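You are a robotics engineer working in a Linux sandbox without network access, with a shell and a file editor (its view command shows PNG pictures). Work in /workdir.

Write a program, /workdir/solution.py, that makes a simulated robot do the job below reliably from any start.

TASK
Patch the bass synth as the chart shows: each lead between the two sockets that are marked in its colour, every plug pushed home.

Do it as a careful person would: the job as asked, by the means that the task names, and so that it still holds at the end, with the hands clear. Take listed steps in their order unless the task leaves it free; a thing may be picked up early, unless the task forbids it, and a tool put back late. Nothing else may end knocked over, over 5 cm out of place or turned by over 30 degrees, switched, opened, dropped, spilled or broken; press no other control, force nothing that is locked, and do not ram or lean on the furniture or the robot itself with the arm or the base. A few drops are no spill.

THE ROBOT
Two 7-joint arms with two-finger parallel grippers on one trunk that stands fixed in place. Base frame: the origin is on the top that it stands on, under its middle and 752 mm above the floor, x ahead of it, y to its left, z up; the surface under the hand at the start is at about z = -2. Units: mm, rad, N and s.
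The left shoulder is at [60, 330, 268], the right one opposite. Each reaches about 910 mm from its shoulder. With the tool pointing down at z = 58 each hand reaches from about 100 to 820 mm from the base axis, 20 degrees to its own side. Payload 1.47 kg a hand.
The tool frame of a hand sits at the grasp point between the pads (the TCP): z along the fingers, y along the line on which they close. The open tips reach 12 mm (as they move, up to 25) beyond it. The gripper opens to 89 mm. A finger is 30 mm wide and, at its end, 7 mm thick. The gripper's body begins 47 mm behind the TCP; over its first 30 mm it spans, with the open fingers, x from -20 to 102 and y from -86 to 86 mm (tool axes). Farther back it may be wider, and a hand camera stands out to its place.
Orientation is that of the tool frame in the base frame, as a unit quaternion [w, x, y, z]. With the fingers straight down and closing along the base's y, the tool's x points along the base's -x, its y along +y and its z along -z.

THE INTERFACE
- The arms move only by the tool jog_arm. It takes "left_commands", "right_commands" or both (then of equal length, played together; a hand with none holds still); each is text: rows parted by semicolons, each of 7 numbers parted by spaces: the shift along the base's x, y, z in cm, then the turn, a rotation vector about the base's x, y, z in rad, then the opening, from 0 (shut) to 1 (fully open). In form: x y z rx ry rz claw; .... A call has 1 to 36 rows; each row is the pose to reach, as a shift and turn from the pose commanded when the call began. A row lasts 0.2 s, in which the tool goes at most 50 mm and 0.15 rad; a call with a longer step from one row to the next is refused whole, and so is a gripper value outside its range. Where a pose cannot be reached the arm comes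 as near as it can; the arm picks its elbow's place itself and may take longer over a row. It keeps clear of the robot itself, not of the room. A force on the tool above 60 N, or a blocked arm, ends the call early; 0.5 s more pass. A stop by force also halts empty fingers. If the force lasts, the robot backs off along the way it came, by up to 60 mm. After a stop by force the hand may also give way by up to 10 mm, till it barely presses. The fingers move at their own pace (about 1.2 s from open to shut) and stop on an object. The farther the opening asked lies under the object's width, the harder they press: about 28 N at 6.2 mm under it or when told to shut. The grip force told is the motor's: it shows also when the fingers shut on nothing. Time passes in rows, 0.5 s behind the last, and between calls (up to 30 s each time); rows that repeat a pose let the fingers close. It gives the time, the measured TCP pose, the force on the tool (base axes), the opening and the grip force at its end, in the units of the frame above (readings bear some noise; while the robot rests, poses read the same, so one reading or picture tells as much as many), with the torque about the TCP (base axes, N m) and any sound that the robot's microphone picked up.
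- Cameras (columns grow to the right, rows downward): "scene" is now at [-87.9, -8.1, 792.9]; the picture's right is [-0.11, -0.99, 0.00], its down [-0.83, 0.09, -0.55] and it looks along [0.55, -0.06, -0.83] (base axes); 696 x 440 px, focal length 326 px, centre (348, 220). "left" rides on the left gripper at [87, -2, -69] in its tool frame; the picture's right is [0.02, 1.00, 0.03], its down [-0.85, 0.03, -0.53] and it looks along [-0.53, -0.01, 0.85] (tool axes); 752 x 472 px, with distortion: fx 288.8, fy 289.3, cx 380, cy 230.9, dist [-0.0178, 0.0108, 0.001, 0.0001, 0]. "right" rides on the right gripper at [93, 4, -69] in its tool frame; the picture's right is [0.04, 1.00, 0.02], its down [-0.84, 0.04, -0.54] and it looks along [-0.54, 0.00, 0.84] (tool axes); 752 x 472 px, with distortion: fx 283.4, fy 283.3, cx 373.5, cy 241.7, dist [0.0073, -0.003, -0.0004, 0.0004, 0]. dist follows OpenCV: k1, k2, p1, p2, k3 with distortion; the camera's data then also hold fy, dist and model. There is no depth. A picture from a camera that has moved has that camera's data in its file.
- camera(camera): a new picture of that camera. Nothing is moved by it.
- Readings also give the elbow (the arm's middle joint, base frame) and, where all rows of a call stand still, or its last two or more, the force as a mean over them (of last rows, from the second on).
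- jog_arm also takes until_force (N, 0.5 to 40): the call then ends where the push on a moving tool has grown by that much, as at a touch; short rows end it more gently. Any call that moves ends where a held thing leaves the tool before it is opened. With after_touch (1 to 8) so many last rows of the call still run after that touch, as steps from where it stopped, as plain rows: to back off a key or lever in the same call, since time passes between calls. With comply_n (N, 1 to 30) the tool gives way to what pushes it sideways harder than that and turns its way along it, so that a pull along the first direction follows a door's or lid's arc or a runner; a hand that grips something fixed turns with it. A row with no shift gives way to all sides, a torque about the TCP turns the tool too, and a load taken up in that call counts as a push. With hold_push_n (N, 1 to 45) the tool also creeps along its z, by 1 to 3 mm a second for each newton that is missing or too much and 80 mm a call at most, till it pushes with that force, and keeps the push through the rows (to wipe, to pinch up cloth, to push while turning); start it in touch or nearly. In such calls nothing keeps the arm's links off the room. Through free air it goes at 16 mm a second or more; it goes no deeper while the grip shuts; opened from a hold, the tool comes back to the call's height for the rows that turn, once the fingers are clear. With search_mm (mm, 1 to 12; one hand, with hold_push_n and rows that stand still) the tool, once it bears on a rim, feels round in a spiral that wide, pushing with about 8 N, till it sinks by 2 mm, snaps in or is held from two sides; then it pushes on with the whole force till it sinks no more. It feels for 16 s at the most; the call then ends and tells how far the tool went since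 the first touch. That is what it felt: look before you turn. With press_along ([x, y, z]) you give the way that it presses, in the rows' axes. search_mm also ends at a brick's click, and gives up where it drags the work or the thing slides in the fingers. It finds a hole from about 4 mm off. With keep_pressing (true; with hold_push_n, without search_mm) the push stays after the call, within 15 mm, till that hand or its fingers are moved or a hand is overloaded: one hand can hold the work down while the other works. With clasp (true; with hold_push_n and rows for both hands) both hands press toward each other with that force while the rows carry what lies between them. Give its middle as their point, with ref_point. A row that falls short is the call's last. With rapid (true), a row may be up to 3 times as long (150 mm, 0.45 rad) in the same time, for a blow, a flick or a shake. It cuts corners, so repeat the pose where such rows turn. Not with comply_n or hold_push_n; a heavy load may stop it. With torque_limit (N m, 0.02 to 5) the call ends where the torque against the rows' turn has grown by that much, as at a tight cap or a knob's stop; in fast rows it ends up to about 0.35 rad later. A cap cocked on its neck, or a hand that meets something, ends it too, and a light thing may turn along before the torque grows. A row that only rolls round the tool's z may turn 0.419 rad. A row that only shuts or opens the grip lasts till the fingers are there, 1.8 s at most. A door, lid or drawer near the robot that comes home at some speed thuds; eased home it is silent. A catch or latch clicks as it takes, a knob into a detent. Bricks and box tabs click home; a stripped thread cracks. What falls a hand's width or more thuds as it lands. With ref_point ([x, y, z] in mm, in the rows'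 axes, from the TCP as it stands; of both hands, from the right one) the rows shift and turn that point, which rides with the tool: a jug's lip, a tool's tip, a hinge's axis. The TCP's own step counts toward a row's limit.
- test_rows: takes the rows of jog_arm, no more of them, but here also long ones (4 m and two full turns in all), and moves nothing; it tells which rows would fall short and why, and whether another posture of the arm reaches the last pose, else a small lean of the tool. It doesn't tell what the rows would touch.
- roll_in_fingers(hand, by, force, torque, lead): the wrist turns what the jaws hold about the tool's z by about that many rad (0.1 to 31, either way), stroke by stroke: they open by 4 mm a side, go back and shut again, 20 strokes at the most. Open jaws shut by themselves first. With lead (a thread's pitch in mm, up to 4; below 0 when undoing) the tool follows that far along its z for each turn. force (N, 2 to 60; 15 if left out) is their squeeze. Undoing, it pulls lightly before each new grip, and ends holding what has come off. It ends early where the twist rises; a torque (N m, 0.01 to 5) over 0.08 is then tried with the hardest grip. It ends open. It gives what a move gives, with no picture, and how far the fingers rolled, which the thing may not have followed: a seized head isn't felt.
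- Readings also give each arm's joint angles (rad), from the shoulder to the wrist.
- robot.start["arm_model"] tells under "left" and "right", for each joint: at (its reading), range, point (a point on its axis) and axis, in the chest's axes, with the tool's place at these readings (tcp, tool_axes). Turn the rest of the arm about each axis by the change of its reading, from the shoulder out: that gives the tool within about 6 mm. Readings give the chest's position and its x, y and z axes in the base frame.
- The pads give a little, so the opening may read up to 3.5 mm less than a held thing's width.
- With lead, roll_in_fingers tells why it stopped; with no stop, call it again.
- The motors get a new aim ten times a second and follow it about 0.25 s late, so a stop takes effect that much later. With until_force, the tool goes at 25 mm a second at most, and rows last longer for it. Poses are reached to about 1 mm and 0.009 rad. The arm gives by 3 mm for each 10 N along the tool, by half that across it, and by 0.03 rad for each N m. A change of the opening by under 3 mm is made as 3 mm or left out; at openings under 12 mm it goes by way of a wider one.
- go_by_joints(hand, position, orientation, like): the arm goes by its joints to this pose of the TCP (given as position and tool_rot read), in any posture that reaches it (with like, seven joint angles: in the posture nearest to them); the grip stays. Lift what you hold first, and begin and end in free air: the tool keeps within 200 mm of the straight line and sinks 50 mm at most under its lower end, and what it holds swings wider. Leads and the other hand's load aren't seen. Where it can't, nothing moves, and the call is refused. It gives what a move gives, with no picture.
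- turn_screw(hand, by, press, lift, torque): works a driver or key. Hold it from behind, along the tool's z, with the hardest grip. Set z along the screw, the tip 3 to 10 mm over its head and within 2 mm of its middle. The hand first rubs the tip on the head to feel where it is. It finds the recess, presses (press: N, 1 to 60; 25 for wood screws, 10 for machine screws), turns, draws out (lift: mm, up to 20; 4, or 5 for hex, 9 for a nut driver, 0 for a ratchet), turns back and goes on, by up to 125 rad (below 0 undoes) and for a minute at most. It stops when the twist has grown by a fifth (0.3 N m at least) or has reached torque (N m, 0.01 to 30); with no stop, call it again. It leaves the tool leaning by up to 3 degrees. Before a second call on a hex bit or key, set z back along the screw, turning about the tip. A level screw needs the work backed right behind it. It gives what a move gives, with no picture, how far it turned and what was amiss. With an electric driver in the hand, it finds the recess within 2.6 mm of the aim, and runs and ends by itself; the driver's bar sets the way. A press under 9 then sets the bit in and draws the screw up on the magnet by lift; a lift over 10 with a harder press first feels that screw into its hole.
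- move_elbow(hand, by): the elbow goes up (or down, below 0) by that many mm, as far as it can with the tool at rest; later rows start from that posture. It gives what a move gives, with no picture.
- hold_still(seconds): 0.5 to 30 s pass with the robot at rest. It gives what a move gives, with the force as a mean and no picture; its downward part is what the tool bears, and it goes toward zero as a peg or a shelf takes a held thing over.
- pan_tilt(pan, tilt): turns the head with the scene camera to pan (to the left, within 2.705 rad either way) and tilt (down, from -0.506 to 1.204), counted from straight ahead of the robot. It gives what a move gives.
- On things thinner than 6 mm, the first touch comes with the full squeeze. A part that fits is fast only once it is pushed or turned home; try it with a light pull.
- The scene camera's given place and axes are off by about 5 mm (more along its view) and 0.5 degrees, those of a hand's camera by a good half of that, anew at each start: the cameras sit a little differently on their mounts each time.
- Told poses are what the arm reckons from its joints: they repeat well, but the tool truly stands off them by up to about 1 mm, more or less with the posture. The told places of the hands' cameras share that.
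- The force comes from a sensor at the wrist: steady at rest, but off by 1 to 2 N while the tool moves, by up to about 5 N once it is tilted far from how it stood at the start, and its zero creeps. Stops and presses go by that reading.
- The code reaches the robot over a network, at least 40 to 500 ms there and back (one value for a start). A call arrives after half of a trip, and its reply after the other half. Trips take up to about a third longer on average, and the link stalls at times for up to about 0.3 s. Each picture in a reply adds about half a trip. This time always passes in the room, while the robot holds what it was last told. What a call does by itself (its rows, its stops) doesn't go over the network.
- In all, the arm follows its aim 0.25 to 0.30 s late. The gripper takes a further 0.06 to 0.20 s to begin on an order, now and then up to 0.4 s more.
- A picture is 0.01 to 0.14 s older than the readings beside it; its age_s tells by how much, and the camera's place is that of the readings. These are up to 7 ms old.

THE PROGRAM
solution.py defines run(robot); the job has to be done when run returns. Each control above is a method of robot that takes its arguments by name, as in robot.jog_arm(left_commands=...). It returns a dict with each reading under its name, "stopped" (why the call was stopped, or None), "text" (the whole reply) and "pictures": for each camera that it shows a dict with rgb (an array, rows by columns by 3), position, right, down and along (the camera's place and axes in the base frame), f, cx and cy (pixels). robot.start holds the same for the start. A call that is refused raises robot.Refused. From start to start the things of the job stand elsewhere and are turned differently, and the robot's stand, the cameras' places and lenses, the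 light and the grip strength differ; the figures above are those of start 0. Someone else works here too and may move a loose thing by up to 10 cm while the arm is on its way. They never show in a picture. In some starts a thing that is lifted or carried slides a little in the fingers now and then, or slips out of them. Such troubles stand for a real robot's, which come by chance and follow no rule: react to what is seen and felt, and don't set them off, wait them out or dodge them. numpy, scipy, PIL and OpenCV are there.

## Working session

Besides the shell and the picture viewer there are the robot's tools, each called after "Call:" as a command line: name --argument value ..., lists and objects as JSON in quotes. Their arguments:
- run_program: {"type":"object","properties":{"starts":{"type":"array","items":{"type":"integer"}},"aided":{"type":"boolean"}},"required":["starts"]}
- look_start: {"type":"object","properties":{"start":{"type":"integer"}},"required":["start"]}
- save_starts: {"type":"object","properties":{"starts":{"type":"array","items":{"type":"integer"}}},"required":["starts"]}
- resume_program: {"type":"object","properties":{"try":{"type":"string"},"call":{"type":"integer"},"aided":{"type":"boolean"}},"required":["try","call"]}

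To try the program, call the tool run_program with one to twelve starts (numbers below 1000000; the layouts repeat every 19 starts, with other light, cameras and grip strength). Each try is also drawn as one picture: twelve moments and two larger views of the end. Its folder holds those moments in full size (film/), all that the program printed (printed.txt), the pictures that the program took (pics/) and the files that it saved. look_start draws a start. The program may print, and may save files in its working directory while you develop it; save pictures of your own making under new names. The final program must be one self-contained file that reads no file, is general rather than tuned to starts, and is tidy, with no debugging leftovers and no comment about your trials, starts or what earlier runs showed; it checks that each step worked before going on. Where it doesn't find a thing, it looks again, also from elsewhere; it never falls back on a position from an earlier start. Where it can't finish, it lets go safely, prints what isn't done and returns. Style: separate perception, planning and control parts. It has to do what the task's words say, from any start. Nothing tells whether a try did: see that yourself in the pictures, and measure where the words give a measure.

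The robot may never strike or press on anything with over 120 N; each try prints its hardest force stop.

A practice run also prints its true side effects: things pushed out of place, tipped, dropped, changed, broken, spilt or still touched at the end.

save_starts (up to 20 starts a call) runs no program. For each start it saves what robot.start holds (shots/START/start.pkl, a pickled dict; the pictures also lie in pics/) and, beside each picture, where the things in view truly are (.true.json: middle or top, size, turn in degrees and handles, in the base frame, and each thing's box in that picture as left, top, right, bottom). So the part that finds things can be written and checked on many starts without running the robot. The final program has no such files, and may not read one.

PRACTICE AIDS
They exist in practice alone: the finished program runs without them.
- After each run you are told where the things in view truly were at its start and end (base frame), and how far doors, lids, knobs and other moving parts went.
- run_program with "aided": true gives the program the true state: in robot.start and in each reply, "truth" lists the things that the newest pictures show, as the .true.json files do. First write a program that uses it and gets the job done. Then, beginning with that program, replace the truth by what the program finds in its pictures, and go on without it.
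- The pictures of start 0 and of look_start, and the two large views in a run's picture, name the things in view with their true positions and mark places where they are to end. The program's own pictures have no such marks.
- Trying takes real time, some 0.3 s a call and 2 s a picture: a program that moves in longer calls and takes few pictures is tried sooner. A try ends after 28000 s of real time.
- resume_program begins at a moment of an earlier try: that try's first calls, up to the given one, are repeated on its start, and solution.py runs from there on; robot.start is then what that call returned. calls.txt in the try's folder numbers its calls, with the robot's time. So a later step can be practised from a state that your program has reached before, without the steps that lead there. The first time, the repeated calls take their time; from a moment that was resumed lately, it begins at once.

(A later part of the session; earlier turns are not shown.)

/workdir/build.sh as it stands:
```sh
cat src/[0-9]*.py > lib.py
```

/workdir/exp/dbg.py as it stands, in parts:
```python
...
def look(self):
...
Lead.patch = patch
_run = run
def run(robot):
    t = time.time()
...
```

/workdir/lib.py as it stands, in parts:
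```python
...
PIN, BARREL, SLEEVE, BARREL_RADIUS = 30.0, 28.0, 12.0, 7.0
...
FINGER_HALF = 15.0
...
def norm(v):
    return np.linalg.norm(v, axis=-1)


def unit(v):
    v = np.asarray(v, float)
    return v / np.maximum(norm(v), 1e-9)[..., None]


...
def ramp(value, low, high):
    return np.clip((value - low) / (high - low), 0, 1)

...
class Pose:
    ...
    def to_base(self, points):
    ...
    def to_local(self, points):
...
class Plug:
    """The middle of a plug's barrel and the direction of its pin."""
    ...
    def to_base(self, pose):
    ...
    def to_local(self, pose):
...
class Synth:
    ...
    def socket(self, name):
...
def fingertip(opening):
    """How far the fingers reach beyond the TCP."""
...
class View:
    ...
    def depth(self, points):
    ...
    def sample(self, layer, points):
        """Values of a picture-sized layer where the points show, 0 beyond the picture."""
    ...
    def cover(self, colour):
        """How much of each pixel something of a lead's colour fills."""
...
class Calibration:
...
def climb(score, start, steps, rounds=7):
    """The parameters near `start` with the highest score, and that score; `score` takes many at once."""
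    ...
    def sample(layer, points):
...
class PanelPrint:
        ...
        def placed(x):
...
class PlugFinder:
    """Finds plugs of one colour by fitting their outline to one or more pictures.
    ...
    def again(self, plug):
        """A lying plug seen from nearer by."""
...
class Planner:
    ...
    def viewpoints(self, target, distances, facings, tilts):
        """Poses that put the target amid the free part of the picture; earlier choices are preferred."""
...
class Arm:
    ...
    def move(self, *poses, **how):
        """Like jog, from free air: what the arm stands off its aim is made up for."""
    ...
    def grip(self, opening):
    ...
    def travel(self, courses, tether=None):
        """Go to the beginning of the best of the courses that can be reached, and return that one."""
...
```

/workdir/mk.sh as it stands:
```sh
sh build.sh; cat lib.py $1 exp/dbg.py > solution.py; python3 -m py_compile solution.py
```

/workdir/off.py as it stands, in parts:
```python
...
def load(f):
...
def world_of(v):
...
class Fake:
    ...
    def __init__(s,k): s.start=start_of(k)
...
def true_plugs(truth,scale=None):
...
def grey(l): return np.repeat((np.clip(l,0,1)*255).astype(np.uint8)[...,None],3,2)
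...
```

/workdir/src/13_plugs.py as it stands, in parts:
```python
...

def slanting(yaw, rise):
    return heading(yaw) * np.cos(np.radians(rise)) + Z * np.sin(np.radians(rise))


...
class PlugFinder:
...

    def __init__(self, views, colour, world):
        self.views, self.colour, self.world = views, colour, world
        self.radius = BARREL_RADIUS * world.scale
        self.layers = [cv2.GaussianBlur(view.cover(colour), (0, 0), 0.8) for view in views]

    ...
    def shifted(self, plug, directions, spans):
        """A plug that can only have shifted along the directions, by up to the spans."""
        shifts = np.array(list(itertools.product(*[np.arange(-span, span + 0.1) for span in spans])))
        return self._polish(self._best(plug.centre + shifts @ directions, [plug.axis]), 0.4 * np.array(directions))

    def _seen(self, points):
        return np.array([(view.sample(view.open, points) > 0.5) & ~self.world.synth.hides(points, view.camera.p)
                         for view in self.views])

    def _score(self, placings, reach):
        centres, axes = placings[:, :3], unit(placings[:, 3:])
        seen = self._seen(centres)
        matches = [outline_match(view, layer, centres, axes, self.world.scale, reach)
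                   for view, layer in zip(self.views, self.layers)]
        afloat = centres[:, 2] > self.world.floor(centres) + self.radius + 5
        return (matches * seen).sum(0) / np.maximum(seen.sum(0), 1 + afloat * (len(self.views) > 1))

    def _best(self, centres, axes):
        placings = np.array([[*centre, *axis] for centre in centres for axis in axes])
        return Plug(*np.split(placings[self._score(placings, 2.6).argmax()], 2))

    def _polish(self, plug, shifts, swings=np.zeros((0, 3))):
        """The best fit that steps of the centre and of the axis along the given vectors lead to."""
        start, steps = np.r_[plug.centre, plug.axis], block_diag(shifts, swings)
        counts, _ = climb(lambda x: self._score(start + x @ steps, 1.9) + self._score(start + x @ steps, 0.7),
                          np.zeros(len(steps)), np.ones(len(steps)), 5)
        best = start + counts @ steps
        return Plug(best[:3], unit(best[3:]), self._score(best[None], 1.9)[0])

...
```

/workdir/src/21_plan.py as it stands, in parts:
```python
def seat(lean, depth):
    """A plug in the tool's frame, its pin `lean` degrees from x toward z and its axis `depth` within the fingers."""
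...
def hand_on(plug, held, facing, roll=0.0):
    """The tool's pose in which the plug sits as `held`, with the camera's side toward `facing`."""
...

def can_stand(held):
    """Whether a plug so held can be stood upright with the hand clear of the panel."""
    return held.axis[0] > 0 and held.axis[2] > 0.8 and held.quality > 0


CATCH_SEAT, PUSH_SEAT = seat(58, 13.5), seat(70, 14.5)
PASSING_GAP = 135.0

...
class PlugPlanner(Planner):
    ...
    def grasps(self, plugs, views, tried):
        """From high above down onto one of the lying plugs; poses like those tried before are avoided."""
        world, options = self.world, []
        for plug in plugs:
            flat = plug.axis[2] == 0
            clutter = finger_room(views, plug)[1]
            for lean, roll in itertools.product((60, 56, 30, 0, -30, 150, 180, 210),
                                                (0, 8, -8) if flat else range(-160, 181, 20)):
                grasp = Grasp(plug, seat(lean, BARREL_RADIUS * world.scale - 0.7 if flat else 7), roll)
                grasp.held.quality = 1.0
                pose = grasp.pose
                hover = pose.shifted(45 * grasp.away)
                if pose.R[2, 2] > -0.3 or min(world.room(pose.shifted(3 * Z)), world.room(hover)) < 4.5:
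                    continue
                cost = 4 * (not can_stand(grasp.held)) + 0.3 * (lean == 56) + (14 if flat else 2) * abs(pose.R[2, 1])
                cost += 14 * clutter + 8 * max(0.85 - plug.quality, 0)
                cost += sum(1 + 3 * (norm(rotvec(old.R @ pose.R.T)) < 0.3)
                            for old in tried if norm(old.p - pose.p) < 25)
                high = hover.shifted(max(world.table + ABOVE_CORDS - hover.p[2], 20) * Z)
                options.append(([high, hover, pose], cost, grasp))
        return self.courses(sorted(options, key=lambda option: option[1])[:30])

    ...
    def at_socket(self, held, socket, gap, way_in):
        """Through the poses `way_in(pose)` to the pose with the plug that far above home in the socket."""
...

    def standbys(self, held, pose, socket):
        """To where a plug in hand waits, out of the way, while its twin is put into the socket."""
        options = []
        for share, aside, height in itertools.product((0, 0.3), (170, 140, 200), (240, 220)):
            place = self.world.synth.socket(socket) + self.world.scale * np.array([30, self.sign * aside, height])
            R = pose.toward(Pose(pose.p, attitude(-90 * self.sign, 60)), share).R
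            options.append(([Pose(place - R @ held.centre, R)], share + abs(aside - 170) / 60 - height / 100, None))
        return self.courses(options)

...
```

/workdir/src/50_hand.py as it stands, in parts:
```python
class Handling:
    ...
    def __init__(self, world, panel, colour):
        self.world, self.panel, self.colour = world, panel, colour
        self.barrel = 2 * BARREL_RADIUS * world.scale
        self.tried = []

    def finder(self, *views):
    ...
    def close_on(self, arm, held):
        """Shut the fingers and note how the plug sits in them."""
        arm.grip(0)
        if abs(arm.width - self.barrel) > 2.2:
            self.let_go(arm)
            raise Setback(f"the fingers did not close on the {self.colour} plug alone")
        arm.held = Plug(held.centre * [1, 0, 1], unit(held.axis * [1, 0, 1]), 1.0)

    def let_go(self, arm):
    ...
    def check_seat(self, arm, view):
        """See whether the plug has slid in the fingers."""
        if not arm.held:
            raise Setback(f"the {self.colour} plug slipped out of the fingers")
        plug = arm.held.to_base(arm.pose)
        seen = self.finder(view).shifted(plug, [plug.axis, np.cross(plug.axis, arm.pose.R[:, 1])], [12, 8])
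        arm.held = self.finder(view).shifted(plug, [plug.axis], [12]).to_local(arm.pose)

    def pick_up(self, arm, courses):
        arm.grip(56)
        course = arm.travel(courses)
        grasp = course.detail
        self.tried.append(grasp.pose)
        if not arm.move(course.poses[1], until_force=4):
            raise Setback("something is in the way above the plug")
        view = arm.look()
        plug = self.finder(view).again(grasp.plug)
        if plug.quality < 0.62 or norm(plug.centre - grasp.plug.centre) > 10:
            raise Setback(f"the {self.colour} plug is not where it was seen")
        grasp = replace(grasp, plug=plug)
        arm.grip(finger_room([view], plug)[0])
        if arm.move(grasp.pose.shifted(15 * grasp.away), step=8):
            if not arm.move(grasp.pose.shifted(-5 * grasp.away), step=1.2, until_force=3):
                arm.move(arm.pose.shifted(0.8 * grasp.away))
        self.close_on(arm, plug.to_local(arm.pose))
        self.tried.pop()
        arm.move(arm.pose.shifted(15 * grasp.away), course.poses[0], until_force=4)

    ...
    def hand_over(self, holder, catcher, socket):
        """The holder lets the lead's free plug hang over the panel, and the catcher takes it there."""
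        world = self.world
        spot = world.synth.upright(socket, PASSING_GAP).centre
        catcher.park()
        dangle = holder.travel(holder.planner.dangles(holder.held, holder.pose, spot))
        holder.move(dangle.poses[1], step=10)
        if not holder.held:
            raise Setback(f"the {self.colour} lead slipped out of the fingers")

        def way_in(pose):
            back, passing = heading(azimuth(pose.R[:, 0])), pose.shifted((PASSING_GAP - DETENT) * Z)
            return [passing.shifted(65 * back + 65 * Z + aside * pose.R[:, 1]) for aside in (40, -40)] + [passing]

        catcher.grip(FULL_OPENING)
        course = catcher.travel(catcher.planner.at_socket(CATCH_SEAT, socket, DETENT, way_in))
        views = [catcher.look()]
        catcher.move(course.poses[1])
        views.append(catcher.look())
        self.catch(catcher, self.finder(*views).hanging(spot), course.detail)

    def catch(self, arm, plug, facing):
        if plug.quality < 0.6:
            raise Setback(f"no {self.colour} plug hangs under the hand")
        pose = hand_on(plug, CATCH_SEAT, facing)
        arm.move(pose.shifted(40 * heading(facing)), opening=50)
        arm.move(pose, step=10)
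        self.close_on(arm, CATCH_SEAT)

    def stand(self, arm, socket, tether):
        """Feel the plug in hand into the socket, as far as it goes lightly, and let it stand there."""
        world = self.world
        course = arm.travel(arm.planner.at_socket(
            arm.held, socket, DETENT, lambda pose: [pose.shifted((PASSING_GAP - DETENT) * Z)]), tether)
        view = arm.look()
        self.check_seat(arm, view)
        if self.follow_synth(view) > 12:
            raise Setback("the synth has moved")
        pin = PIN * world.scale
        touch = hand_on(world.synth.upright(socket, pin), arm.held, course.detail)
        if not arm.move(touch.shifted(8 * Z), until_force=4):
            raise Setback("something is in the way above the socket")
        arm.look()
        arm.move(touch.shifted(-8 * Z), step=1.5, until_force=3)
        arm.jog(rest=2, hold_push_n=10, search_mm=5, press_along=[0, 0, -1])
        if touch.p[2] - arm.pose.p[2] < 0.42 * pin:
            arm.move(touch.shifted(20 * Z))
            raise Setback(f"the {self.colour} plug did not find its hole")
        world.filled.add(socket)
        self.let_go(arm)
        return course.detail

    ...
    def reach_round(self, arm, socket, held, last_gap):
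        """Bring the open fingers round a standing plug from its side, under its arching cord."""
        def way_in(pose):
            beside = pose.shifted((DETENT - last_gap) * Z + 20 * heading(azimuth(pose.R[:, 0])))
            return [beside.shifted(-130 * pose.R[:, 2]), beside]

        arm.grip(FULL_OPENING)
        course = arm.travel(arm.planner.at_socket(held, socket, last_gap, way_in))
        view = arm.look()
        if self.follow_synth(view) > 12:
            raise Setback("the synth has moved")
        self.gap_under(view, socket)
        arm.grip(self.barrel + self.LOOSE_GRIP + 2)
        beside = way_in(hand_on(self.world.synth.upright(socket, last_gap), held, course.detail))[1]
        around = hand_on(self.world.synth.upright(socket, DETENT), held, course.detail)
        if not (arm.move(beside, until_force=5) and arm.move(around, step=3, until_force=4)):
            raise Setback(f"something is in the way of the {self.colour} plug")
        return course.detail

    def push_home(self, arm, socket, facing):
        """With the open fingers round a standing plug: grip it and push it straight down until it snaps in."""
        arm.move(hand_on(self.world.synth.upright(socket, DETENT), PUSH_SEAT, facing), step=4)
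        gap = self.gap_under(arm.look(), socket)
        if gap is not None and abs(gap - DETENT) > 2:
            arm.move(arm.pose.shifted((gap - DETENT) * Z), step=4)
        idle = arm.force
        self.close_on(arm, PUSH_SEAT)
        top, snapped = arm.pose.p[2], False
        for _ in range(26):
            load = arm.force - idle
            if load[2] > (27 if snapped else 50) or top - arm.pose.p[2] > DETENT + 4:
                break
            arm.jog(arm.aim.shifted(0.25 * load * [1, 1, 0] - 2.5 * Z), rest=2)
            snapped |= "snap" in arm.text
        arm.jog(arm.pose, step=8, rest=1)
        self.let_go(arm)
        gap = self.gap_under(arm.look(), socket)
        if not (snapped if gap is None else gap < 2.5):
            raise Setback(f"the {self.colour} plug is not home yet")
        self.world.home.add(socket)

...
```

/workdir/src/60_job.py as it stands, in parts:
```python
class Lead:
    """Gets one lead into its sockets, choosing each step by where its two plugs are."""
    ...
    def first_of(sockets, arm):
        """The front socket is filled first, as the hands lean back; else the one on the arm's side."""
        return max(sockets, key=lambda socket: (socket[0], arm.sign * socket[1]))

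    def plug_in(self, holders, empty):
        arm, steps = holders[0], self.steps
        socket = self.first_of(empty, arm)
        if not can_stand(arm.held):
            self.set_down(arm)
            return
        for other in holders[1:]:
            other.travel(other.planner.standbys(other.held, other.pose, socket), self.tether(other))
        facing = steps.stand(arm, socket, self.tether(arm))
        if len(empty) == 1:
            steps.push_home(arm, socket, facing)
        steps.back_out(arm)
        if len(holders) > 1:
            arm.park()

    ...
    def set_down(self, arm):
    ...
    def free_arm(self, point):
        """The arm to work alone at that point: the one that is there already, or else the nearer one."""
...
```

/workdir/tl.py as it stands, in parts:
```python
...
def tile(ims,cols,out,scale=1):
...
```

View /workdir/v/t.jpg

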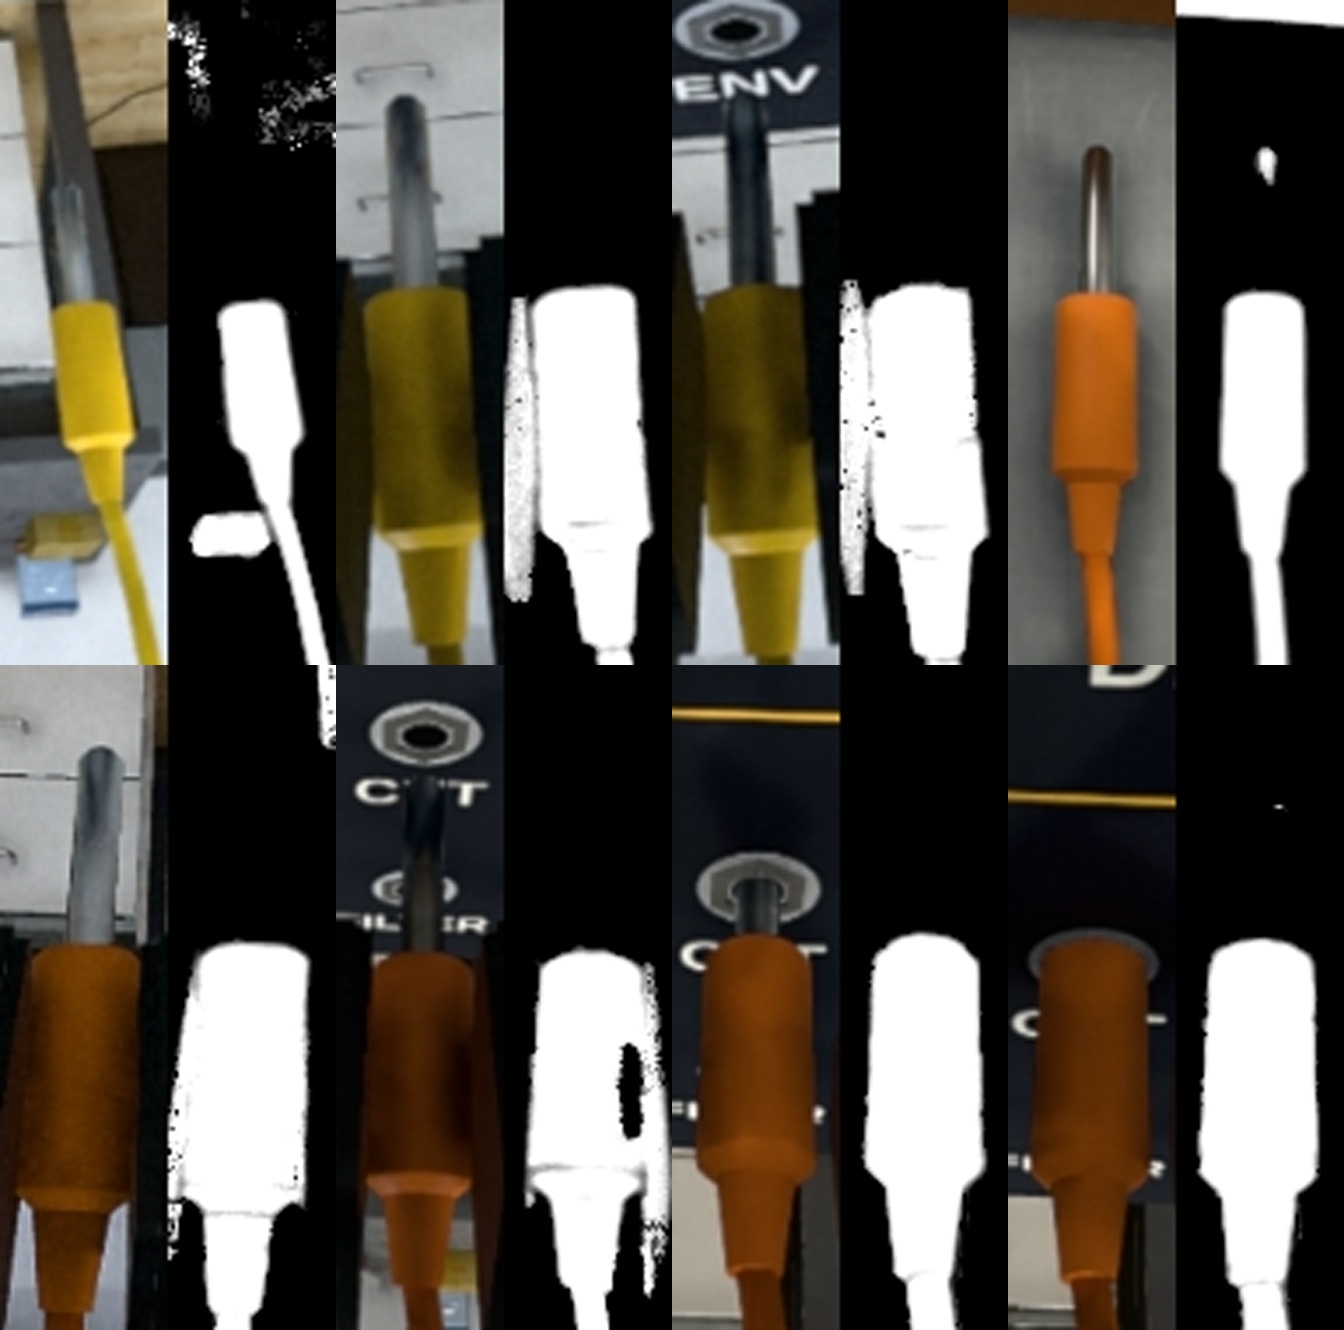

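```bash
cd /workdir && python3 -c "
from off import *
np.set_printoptions(precision=2)
for d,c in (('runs/014_start5','yellow'),('runs/014_start0','orange')):
    v=load(glob.glob(d+'/v*pick_up*')[0]); w=world_of(v)
    T=min([p for cc,p,_ in true_plugs(v.truth,w.scale) if cc==c],key=lambda p:norm(p.centre-v.tool.p))
    T.centre[2]=w.table+7*w.scale
    p=PlugFinder([v],c,w).again(T); print(w.scale,(p.centre-T.centre)@p.axis,[t['size'] for t in v.truth if 'plug' in t['name']][0])
    n=np.cross(Z,p.axis); rs=np.arange(-10,10,0.05)
    out=[]
    for t in list(np.arange(-28,-10,0.5))+[-8,0,8]+list(np.arange(12,16.5,.5)):
        ch=v.sample(v.chroma,p.centre+w.scale*(t*p.axis+rs[:,None]*n))
        out.append('%.1f:%.2f/%.2f'%(t,v.sample(v.cover(c),p.centre+w.scale*(t*p.axis+rs[:,None]*n)).sum()*.025,(ch>ch.max()/2).sum()*.025))
    print(*out, 'slant',unit(p.centre-v.camera.p)@p.axis)
"
```

```text
1.036762956779699 0.08493821508082126 [15.0, 15.0, 73.0]
-28.0:2.14/1.98 -27.5:2.15/2.00 -27.0:2.14/2.02 -26.5:2.16/2.08 -26.0:2.39/2.30 -25.5:2.82/2.62 -25.0:3.10/2.88 -24.5:3.22/3.03 -24.0:3.28/3.08 -23.5:3.35/3.15 -23.0:3.45/3.23 -22.5:3.55/3.30 -22.0:3.62/3.35 -21.5:3.69/3.43 -21.0:3.75/3.50 -20.5:3.84/3.55 -20.0:3.94/3.65 -19.5:4.01/3.75 -19.0:4.07/3.83 -18.5:4.13/3.90 -18.0:4.21/3.98 -17.5:4.31/4.03 -17.0:4.39/4.12 -16.5:4.48/4.20 -16.0:4.64/4.35 -15.5:4.94/4.62 -15.0:5.35/5.05 -14.5:5.84/5.60 -14.0:6.32/6.08 -13.5:6.68/6.38 -13.0:6.90/6.55 -12.5:7.01/6.62 -12.0:7.04/6.65 -11.5:7.05/6.65 -11.0:7.00/6.65 -10.5:7.01/6.65 -8.0:7.07/6.70 0.0:7.04/6.70 8.0:7.01/6.65 12.0:6.95/6.58 12.5:6.91/6.55 13.0:6.85/6.53 13.5:6.72/6.38 14.0:6.48/6.20 14.5:6.09/5.88 15.0:5.36/5.48 15.5:4.06/5.00 16.0:2.13/4.53 slant 0.1619416703517483
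0.992895272884016 -0.008233916365321493 [14.0, 14.0, 70.0]
-28.0:2.25/2.08 -27.5:2.23/2.05 -27.0:2.22/2.08 -26.5:2.29/2.15 -26.0:2.56/2.38 -25.5:2.90/2.73 -25.0:3.15/3.00 -24.5:3.29/3.12 -24.0:3.41/3.23 -23.5:3.49/3.28 -23.0:3.55/3.38 -22.5:3.60/3.43 -22.0:3.64/3.45 -21.5:3.70/3.53 -21.0:3.77/3.60 -20.5:3.85/3.68 -20.0:3.95/3.75 -19.5:4.02/3.83 -19.0:4.09/3.88 -18.5:4.16/3.93 -18.0:4.22/4.00 -17.5:4.29/4.08 -17.0:4.36/4.17 -16.5:4.47/4.25 -16.0:4.67/4.40 -15.5:5.01/4.70 -15.0:5.50/5.28 -14.5:5.98/5.88 -14.0:6.39/6.38 -13.5:6.74/6.65 -13.0:6.93/6.78 -12.5:7.00/6.80 -12.0:7.02/6.80 -11.5:7.02/6.78 -11.0:7.01/6.75 -10.5:7.03/6.80 -8.0:7.05/6.80 0.0:6.96/6.68 8.0:7.03/6.70 12.0:6.92/6.65 12.5:6.91/6.65 13.0:6.87/6.60 13.5:6.76/6.50 14.0:6.50/6.28 14.5:6.08/5.98 15.0:5.48/5.55 15.5:4.35/5.00 16.0:2.51/4.45 slant 0.19127908645438682
```

```bash
cd /workdir && python3 - <<'EOF'
s=open('src/13_plugs.py').read()
s='''

# A plug's coloured outline from the middle of its barrel: along, across, the slant of the edge and a weight.
PLUG_SIDES = np.array([(t, s * r, slant, w) for s in (1, -1) for t, r, slant, w in (
    (11, 7, 0, 1), (6, 7, 0, 1), (0, 7, 0, 1), (-5, 7, 0, 1), (-10, 7, 0, 1), (-14.3, 6.15, 1, 1),
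    (-15, 5.45, 1, 1), (-18.5, 4.15, 0, 0.8), (-21, 3.8, 0, 0.8), (-24, 3.35, 0, 0.8))])
PLUG_END = np.array([(14, r, 1.3) for r in (-5.5, -4, -1.5, 1.5, 4, 5.5)])


def outline_match(view, layer, centres, axes, scale, reach):
    """From 0 to 1: how well the layer has edges along the outlines of plugs so placed."""
    centres, axes = centres[:, None], axes[:, None]
    sight = unit(centres + scale * BARREL / 2 * axes - view.camera.p)
    slant = (sight * axes).sum(-1, keepdims=True)
    across, ahead = unit(np.cross(axes, sight)), unit(axes - slant * sight)
    t, r, taper, side_weights = PLUG_SIDES.T[..., None]
    sides, side_normals = t * axes + r * across, unit(np.sign(r) * across - taper * ahead)
    t, r, end_weights = PLUG_END.T[..., None]
    bulge = -np.sign(slant) * unit(sight - slant * axes) * np.sqrt(BARREL_RADIUS ** 2 - r ** 2)
    points = centres + scale * np.concatenate([sides, t * axes + r * across + bulge], 1)
    reach = reach * np.maximum(1, 1.15 * view.depth(centres) / view.focal[0])[..., None]
    normals = reach * np.concatenate([side_normals, np.sign(t) * ahead], 1)
    contrast = view.sample(layer, points - normals) - view.sample(layer, points + normals)
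    end_on = ramp(abs(slant).ravel(), 0.85, 1)
    return np.average(contrast, 1, np.r_[side_weights, end_weights].ravel()) * (1 - 0.4 * end_on)


'''+s[s.index('def slanting'):]
open('src/13_plugs.py','w').write(s)
EOF
cat > t5.py <<'EOF'
from off import *
for d in sys.argv[1:]:
  for f in sorted(glob.glob(d+'/v*.pkl')):
    if not pickle.load(open(f,'rb')).get('held'): continue
    v=load(f); w=world_of(v)
    for t in v.truth:
        if 'jack plug' in t['name']:
            l=v.tool.to_local(np.array(t['centre']))
            if norm(l-[0,0,25])<25:
                h=Plug(*v.d['held']); e=l-(h.centre+9*w.scale*h.axis); p=h.to_base(v.tool); D=np.array([p.axis,np.cross(p.axis,v.tool.R[:,1]),v.tool.R[:,1]])
                r=PlugFinder([v],t['name'].split()[0],w).shifted(p,D,[12,12,0])
                print(f,'true %.1f %.1f'%(e@h.axis,e@np.cross(h.axis,Y)),'seen',D@(r.centre-p.centre),'q%.2f'%r.quality,t['tilt'])
EOF
python3 t5.py runs/014_*
```

```text
runs/014_start0/v0073_stand.pkl true -0.3 1.1 seen [-0.4 -0.6 -0.4] q0.91 1
runs/014_start0/v0075_stand.pkl true 0.5 0.3 seen [ -3.1 -10.4  -1.1] q0.74 1
runs/014_start0/v0083_stand.pkl true -0.2 0.2 seen [ -4.9 -12.5   0.7] q0.82 1
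runs/014_start0/v0085_stand.pkl true 0.5 0.1 seen [ -5.4 -13.1   0.4] q0.69 1
runs/014_start5/v0075_stand.pkl true -1.0 9.3 seen [-1.8  8.   0. ] q0.81 2
runs/014_start5/v0077_stand.pkl true 2.5 8.7 seen [ 3.  12.   0.1] q0.81 2
runs/014_start5/v0086_stand.pkl true -3.2 9.9 seen [-5.   0.5 -0.5] q0.68 1
runs/014_start5/v0088_stand.pkl true 2.4 10.3 seen [ 2.5 12.7 -0.8] q0.81 1
```

```bash
cd /workdir && cat > t6.py <<'EOF'
from off import *
import lib
ims=[]
for d in sys.argv[1:]:
  for f in sorted(glob.glob(d+'/v*.pkl')):
    if not pickle.load(open(f,'rb')).get('held'): continue
    v=load(f); w=world_of(v)
    for t in v.truth:
        if 'jack plug' in t['name']:
            l=v.tool.to_local(np.array(t['centre']))
            if norm(l-[0,0,25])<25:
                h=Plug(*v.d['held']); e=l-(h.centre+9*w.scale*h.axis); p=h.to_base(v.tool); D=np.array([p.axis,np.cross(p.axis,v.tool.R[:,1]),v.tool.R[:,1]])
                c=t['name'].split()[0]
                T=Plug(p.centre+v.tool.R@(e*[1,0,1]),p.axis)
                P=T.centre+w.scale*(np.arange(22,-34,-.125)[:,None,None]*p.axis+np.arange(-11,11,.125)[:,None]*D[2])
                im=np.stack([v.sample(v.image[...,k],P) for k in range(3)],-1)
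                im=(255*(im.clip(0,255)/255)**.7).astype(np.uint8)
                for tt in (14,-13.5,-16,-26): im[int((22-tt)*8),:12]=255
                ims.append(np.vstack([im,grey(v.sample(v.cover(c),P))]))
tile(ims,8,'v/t.jpg')
EOF
python3 t6.py runs/014_*
```

```text
(no output)
```

View /workdir/v/t.jpg

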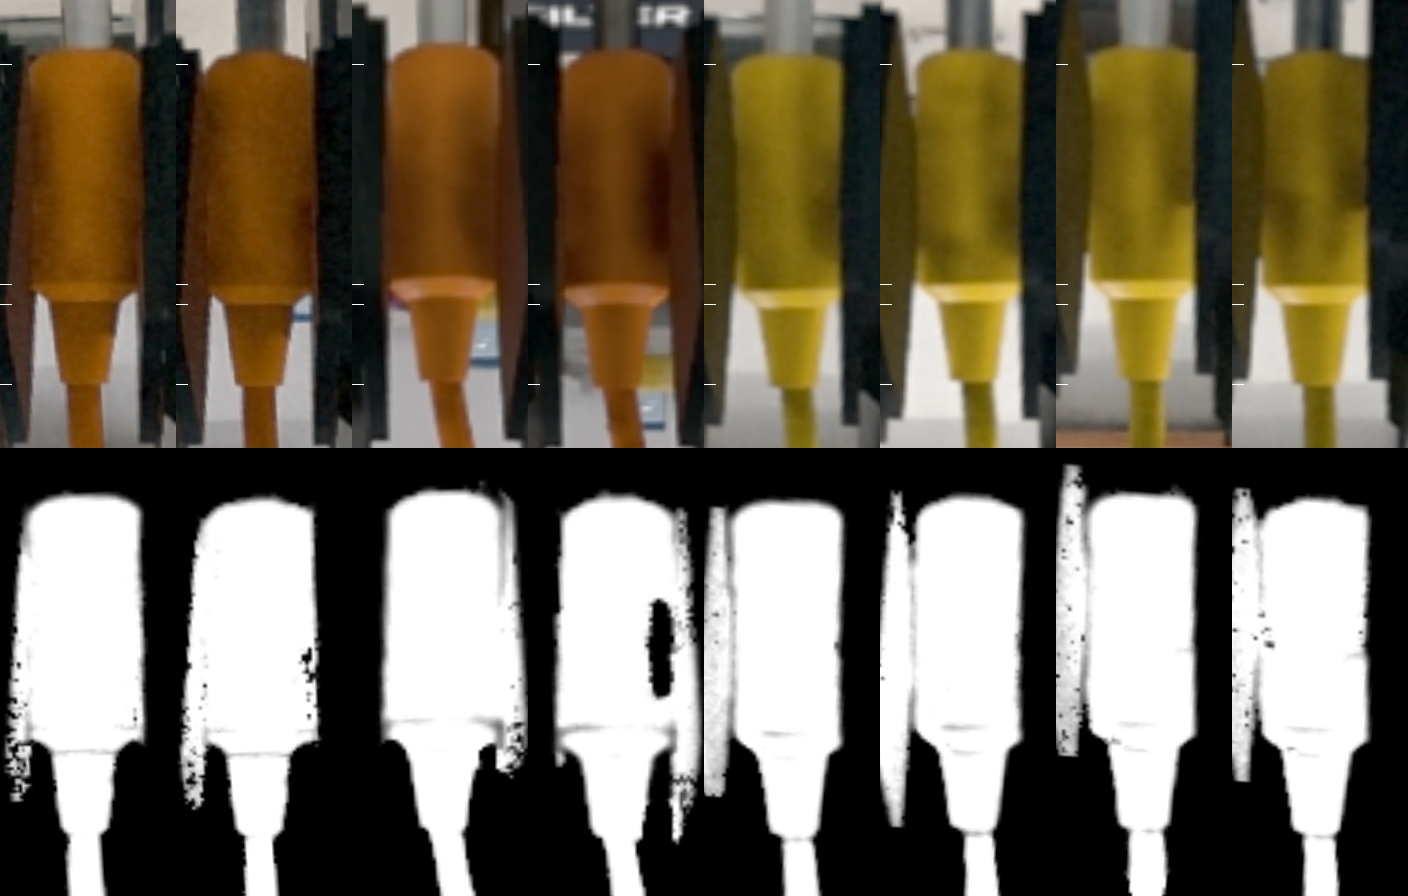

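```bash
cd /workdir && python3 - <<'EOF'
s=open('src/13_plugs.py').read()
a=s.index("# A plug's coloured outline"); b=s.index('def outline_match')
s=s[:a]+'''# Points of a plug's coloured outline from the middle of its barrel: along, across, the edge's taper there, and the
# weights for a free plug and for a gripped one, whose sides are mirrored in the pads.
PLUG_SIDES = np.array([(t, s * r, *rest) for s in (1, -1) for t, r, *rest in (
    (11, 7, 0, 1, 0), (6, 7, 0, 1, 0), (0, 7, 0, 1, 0), (-5, 7, 0, 1, 0), (-10, 7, 0, 1, 0), (-14.3, 6.15, 1, 1, 0),
    (-15.1, 5.35, 2, 1, 2), (-18.5, 4.15, 0, 0.8, 0.5), (-21, 3.8, 0, 0.8, 0.5), (-24, 3.35, 0, 0.8, 0.5),
    (-25.9, 2.7, 9, 0, 2))])
PLUG_END = np.array([(14, s * r, *rest) for s in (1, -1) for r, *rest in ((5.5, 1.3, 0), (4, 1.3, 1), (1.5, 1.3, 2))])


'''+s[b:]
s=s.replace('axes, scale, reach):\n    """From','axes, scale, reach, gripped):\n    """From')
s=s.replace('t, r, taper, side_weights = PLUG','t, r, taper, *side_weights = PLUG').replace('t, r, end_weights = PLUG','t, r, *end_weights = PLUG')
s=s.replace('np.r_[side_weights, end_weights]','np.r_[side_weights[gripped], end_weights[gripped]]')
s=s.replace('''    def __init__(self, views, colour, world):
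        self.views, self.colour, self.world = views, colour, world''','''    def __init__(self, views, colour, world, gripped=False):
        self.views, self.colour, self.world, self.gripped = views, colour, world, gripped''')
s=s.replace('self.world.scale, reach)','self.world.scale, reach, self.gripped)')
s=s.replace('''        return self._polish(self._best(plug.centre + shifts @ directions, [plug.axis]), 0.4 * np.array(directions))
''','''        return self._polish(self._best(plug.centre + shifts @ directions, [plug.axis]), 0.4 * np.array(directions))

    def ranged(self, plug):
        """A plug close before the camera; its size in the picture tells how far away it is."""
        sight = unit(plug.centre - self.views[0].camera.p)
        across = unit(np.cross(plug.axis, sight))
        plug = self.shifted(plug, [plug.axis, across], [12, 3])
        fits = [self._polish(Plug(plug.centre + farther * sight, plug.axis), [0.5 * plug.axis, 0.3 * across, sight])
                for farther in range(-12, 13, 4)]
        return max(fits, key=lambda fit: self._sharp_score(np.r_[fit.centre, fit.axis][None]))
''')
s=s.replace('''        counts, _ = climb(lambda x: self._score(start + x @ steps, 1.9) + self._score(start + x @ steps, 0.7),
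                          np.zeros(len(steps)), np.ones(len(steps)), 5)''','''        counts, _ = climb(lambda x: self._sharp_score(start + x @ steps), np.zeros(len(steps)), np.ones(len(steps)), 5)''')
s=s.replace('''    def _best(self''','''    def _sharp_score(self, placings):
        return self._score(placings, 1.9) + self._score(placings, 0.7)

    def _best(self''')
open('src/13_plugs.py','w').write(s)
EOF
sed -i "s/,w).shifted(p,D,\[12,12,0\])/,w,True).ranged(p)/" t5.py; python3 t5.py runs/014_*; python3 tl.py 2 1 runs/014_start5/film/$(ls runs/014_start5/film | sed -n '7p') runs/014_start5/film/$(ls runs/014_start5/film | sed -n '8p'); ls runs/014_start5/film; python3 -c "
from off import *
for n in (49,51,68):
  v=load(glob.glob('runs/014_start5/v%04d*'%n)[0]); print([(t['centre'],t.get('tilt'),t.get('corners')) for t in v.truth if 'yellow' in t['name']])"
```

```text
runs/014_start0/v0073_stand.pkl true -0.3 1.1 seen [ 0.   1.6 -0.5] q0.98 1
runs/014_start0/v0075_stand.pkl true 0.5 0.3 seen [ 0.5  2.2 -0.7] q0.98 1
runs/014_start0/v0083_stand.pkl true -0.2 0.2 seen [0.2 1.2 0.5] q0.94 1
runs/014_start0/v0085_stand.pkl true 0.5 0.1 seen [-0.4 -0.2  0.1] q0.97 1
runs/014_start5/v0075_stand.pkl true -1.0 9.3 seen [-1.3 10.5  0.2] q0.97 2
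runs/014_start5/v0077_stand.pkl true 2.5 8.7 seen [ 3.  11.2  0.7] q0.97 2
runs/014_start5/v0086_stand.pkl true -3.2 9.9 seen [-2.5 10.   0.1] q0.98 1
runs/014_start5/v0088_stand.pkl true 2.4 10.3 seen [ 2.5 11.5 -0.5] q0.98 1
00_0s.png
01_12s.png
02_25s.png
03_53s.png
04_66s.png
05_80s.png
06_97s.png
07_109s.png
08_128s.png
09_160s.png
10_179s.png
11_204s.png
[([582.0, -61.0, 445.0], None, [[595.0, -69.0, 256.0], [606.0, -25.0, 617.0], [606.0, -25.0, 617.0], [561.0, -61.0, 446.0]]), ([623.0, 4.0, 617.0], 90, None), ([591.0, -70.0, 222.0], 6, None)]
[([582.0, -61.0, 445.0], None, [[595.0, -69.0, 256.0], [606.0, -25.0, 617.0], [606.0, -25.0, 617.0], [561.0, -61.0, 446.0]]), ([623.0, 4.0, 617.0], 90, None), ([591.0, -70.0, 222.0], 6, None)]
[([582.0, -61.0, 445.0], None, [[595.0, -69.0, 256.0], [606.0, -25.0, 617.0], [606.0, -25.0, 617.0], [561.0, -61.0, 446.0]]), ([623.0, 4.0, 617.0], 90, None), ([591.0, -70.0, 222.0], 6, None)]
```

```bash
cd /workdir && cat > ed.py <<'EOF'
def sub(f,a,b,n=1):
    f='src/'+f; s=open(f).read(); assert a in s,(f,a); open(f,'w').write(s.replace(a,b,n))
def between(f,a,b,new):
    f='src/'+f; s=open(f).read(); i=s.index(a); j=s.index(b,i+1) if b else len(s); open(f,'w').write(s[:i]+new+s[j:])
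EOF
python3 - <<'EOF'
from ed import *
f='50_hand.py'
between(f,'        plug = arm.held.to_base(arm.pose)','    def pick_up','''        seen = PlugFinder([view], self.colour, self.world, gripped=True).ranged(arm.held.to_base(arm.pose))
        if seen.quality > 0.7:
            arm.held = seen.to_local(arm.pose)

''')
sub(f,'''unit(held.axis * [1, 0, 1]), 1.0)
''','''unit(held.axis * [1, 0, 1]))
        self.misses[arm] = 0
''')
sub(f,'self.tried = []','self.tried, self.misses = [], {}')
between(f,'        arm.move(pose, step=10)\n        self.close_on(arm, CATCH','    def stand','''        for lean in (58, 55, 52, 49):
            arm.move(hand_on(plug, seat(lean, CATCH_DEPTH), facing), step=8, rest=3)
            plug = self.finder(arm.look()).ranged(plug)
            if depth_of(plug.to_local(arm.pose)) > 6.5:
                break
        self.close_on(arm, plug.to_local(arm.pose))

''')
sub(f,'''        world = self.world
        course = arm.travel(arm.planner.at_socket(
''','''        world = self.world
        self.misses[arm] += 1
        course = arm.travel(arm.planner.at_socket(
''')
sub(f,'search_mm=5,','search_mm=3 + 2 * self.misses[arm],')
sub(f,'arm.move(around, step=3, until_force=4)','arm.move(around, step=3, until_force=6)')
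sub(f,'''        for _ in range(26):
            load''','''        for step in [5, 4, 4] + 20 * [3]:
            load''')
sub(f,'- 2.5 * Z), rest=2)','- step * Z), rest=1)')
f='21_plan.py'
between(f,'def can_stand','PASSING_GAP','''def depth_of(held):
    """How far the fingers reach past the axis of a plug that points out of them."""
    return np.cross(held.centre - [-FINGER_HALF, 0, fingertip(0)], Y) @ held.axis


def can_stand(held):
    """Whether a plug so held can be stood upright with the hand clear of the panel."""
    return held.axis[0] > 0 and held.axis[2] > 0.72


CATCH_DEPTH = 12.5
CATCH_SEAT, PUSH_SEAT = seat(58, CATCH_DEPTH), seat(70, 13)
''')
sub(f,'                grasp.held.quality = 1.0\n','')
f='60_job.py'
sub(f,'if not can_stand(arm.held):','if not can_stand(arm.held) or steps.misses[arm] > 2:')
sub(f,'(socket[0], arm.sign','(-socket[0], arm.sign')
sub(f,'The front socket is filled first, as the hands lean back','The back socket is filled first')
s=open('exp/dbg.py').read()
s=s.replace("_run = run\n","""_rise = Lead.rise
def rise(self):
    for a in self.arms:
        if not a.parked: a.look()
    _rise(self)
Lead.rise = rise
_run = run
""")
open('exp/dbg.py','w').write(s)
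EOF
cat > exp/e7.py <<'EOF'
Lead.SETBACKS=5
_p7=Lead.patch
def after(self):
    _p7(self)
    for a in self.arms:
        if a.held:
            try: self.set_down(a)
            except Setback: self.steps.let_go(a)
    try:
        arm=self.free_arm(self.world.synth.origin)
        arm.grip(89)
        arm.travel(arm.planner.viewpoints(self.world.synth.origin+40*Z,[330,360],arm.sign*np.array([170,190,150,120]),[0,-10]))
        arm.look()
    except Setback as e: print(e)
Lead.patch=after
EOF
sh mk.sh exp/e7.py; python3 -c "
from off import *
print(depth_of(CATCH_SEAT))"
```

```text
12.499999999999998
```

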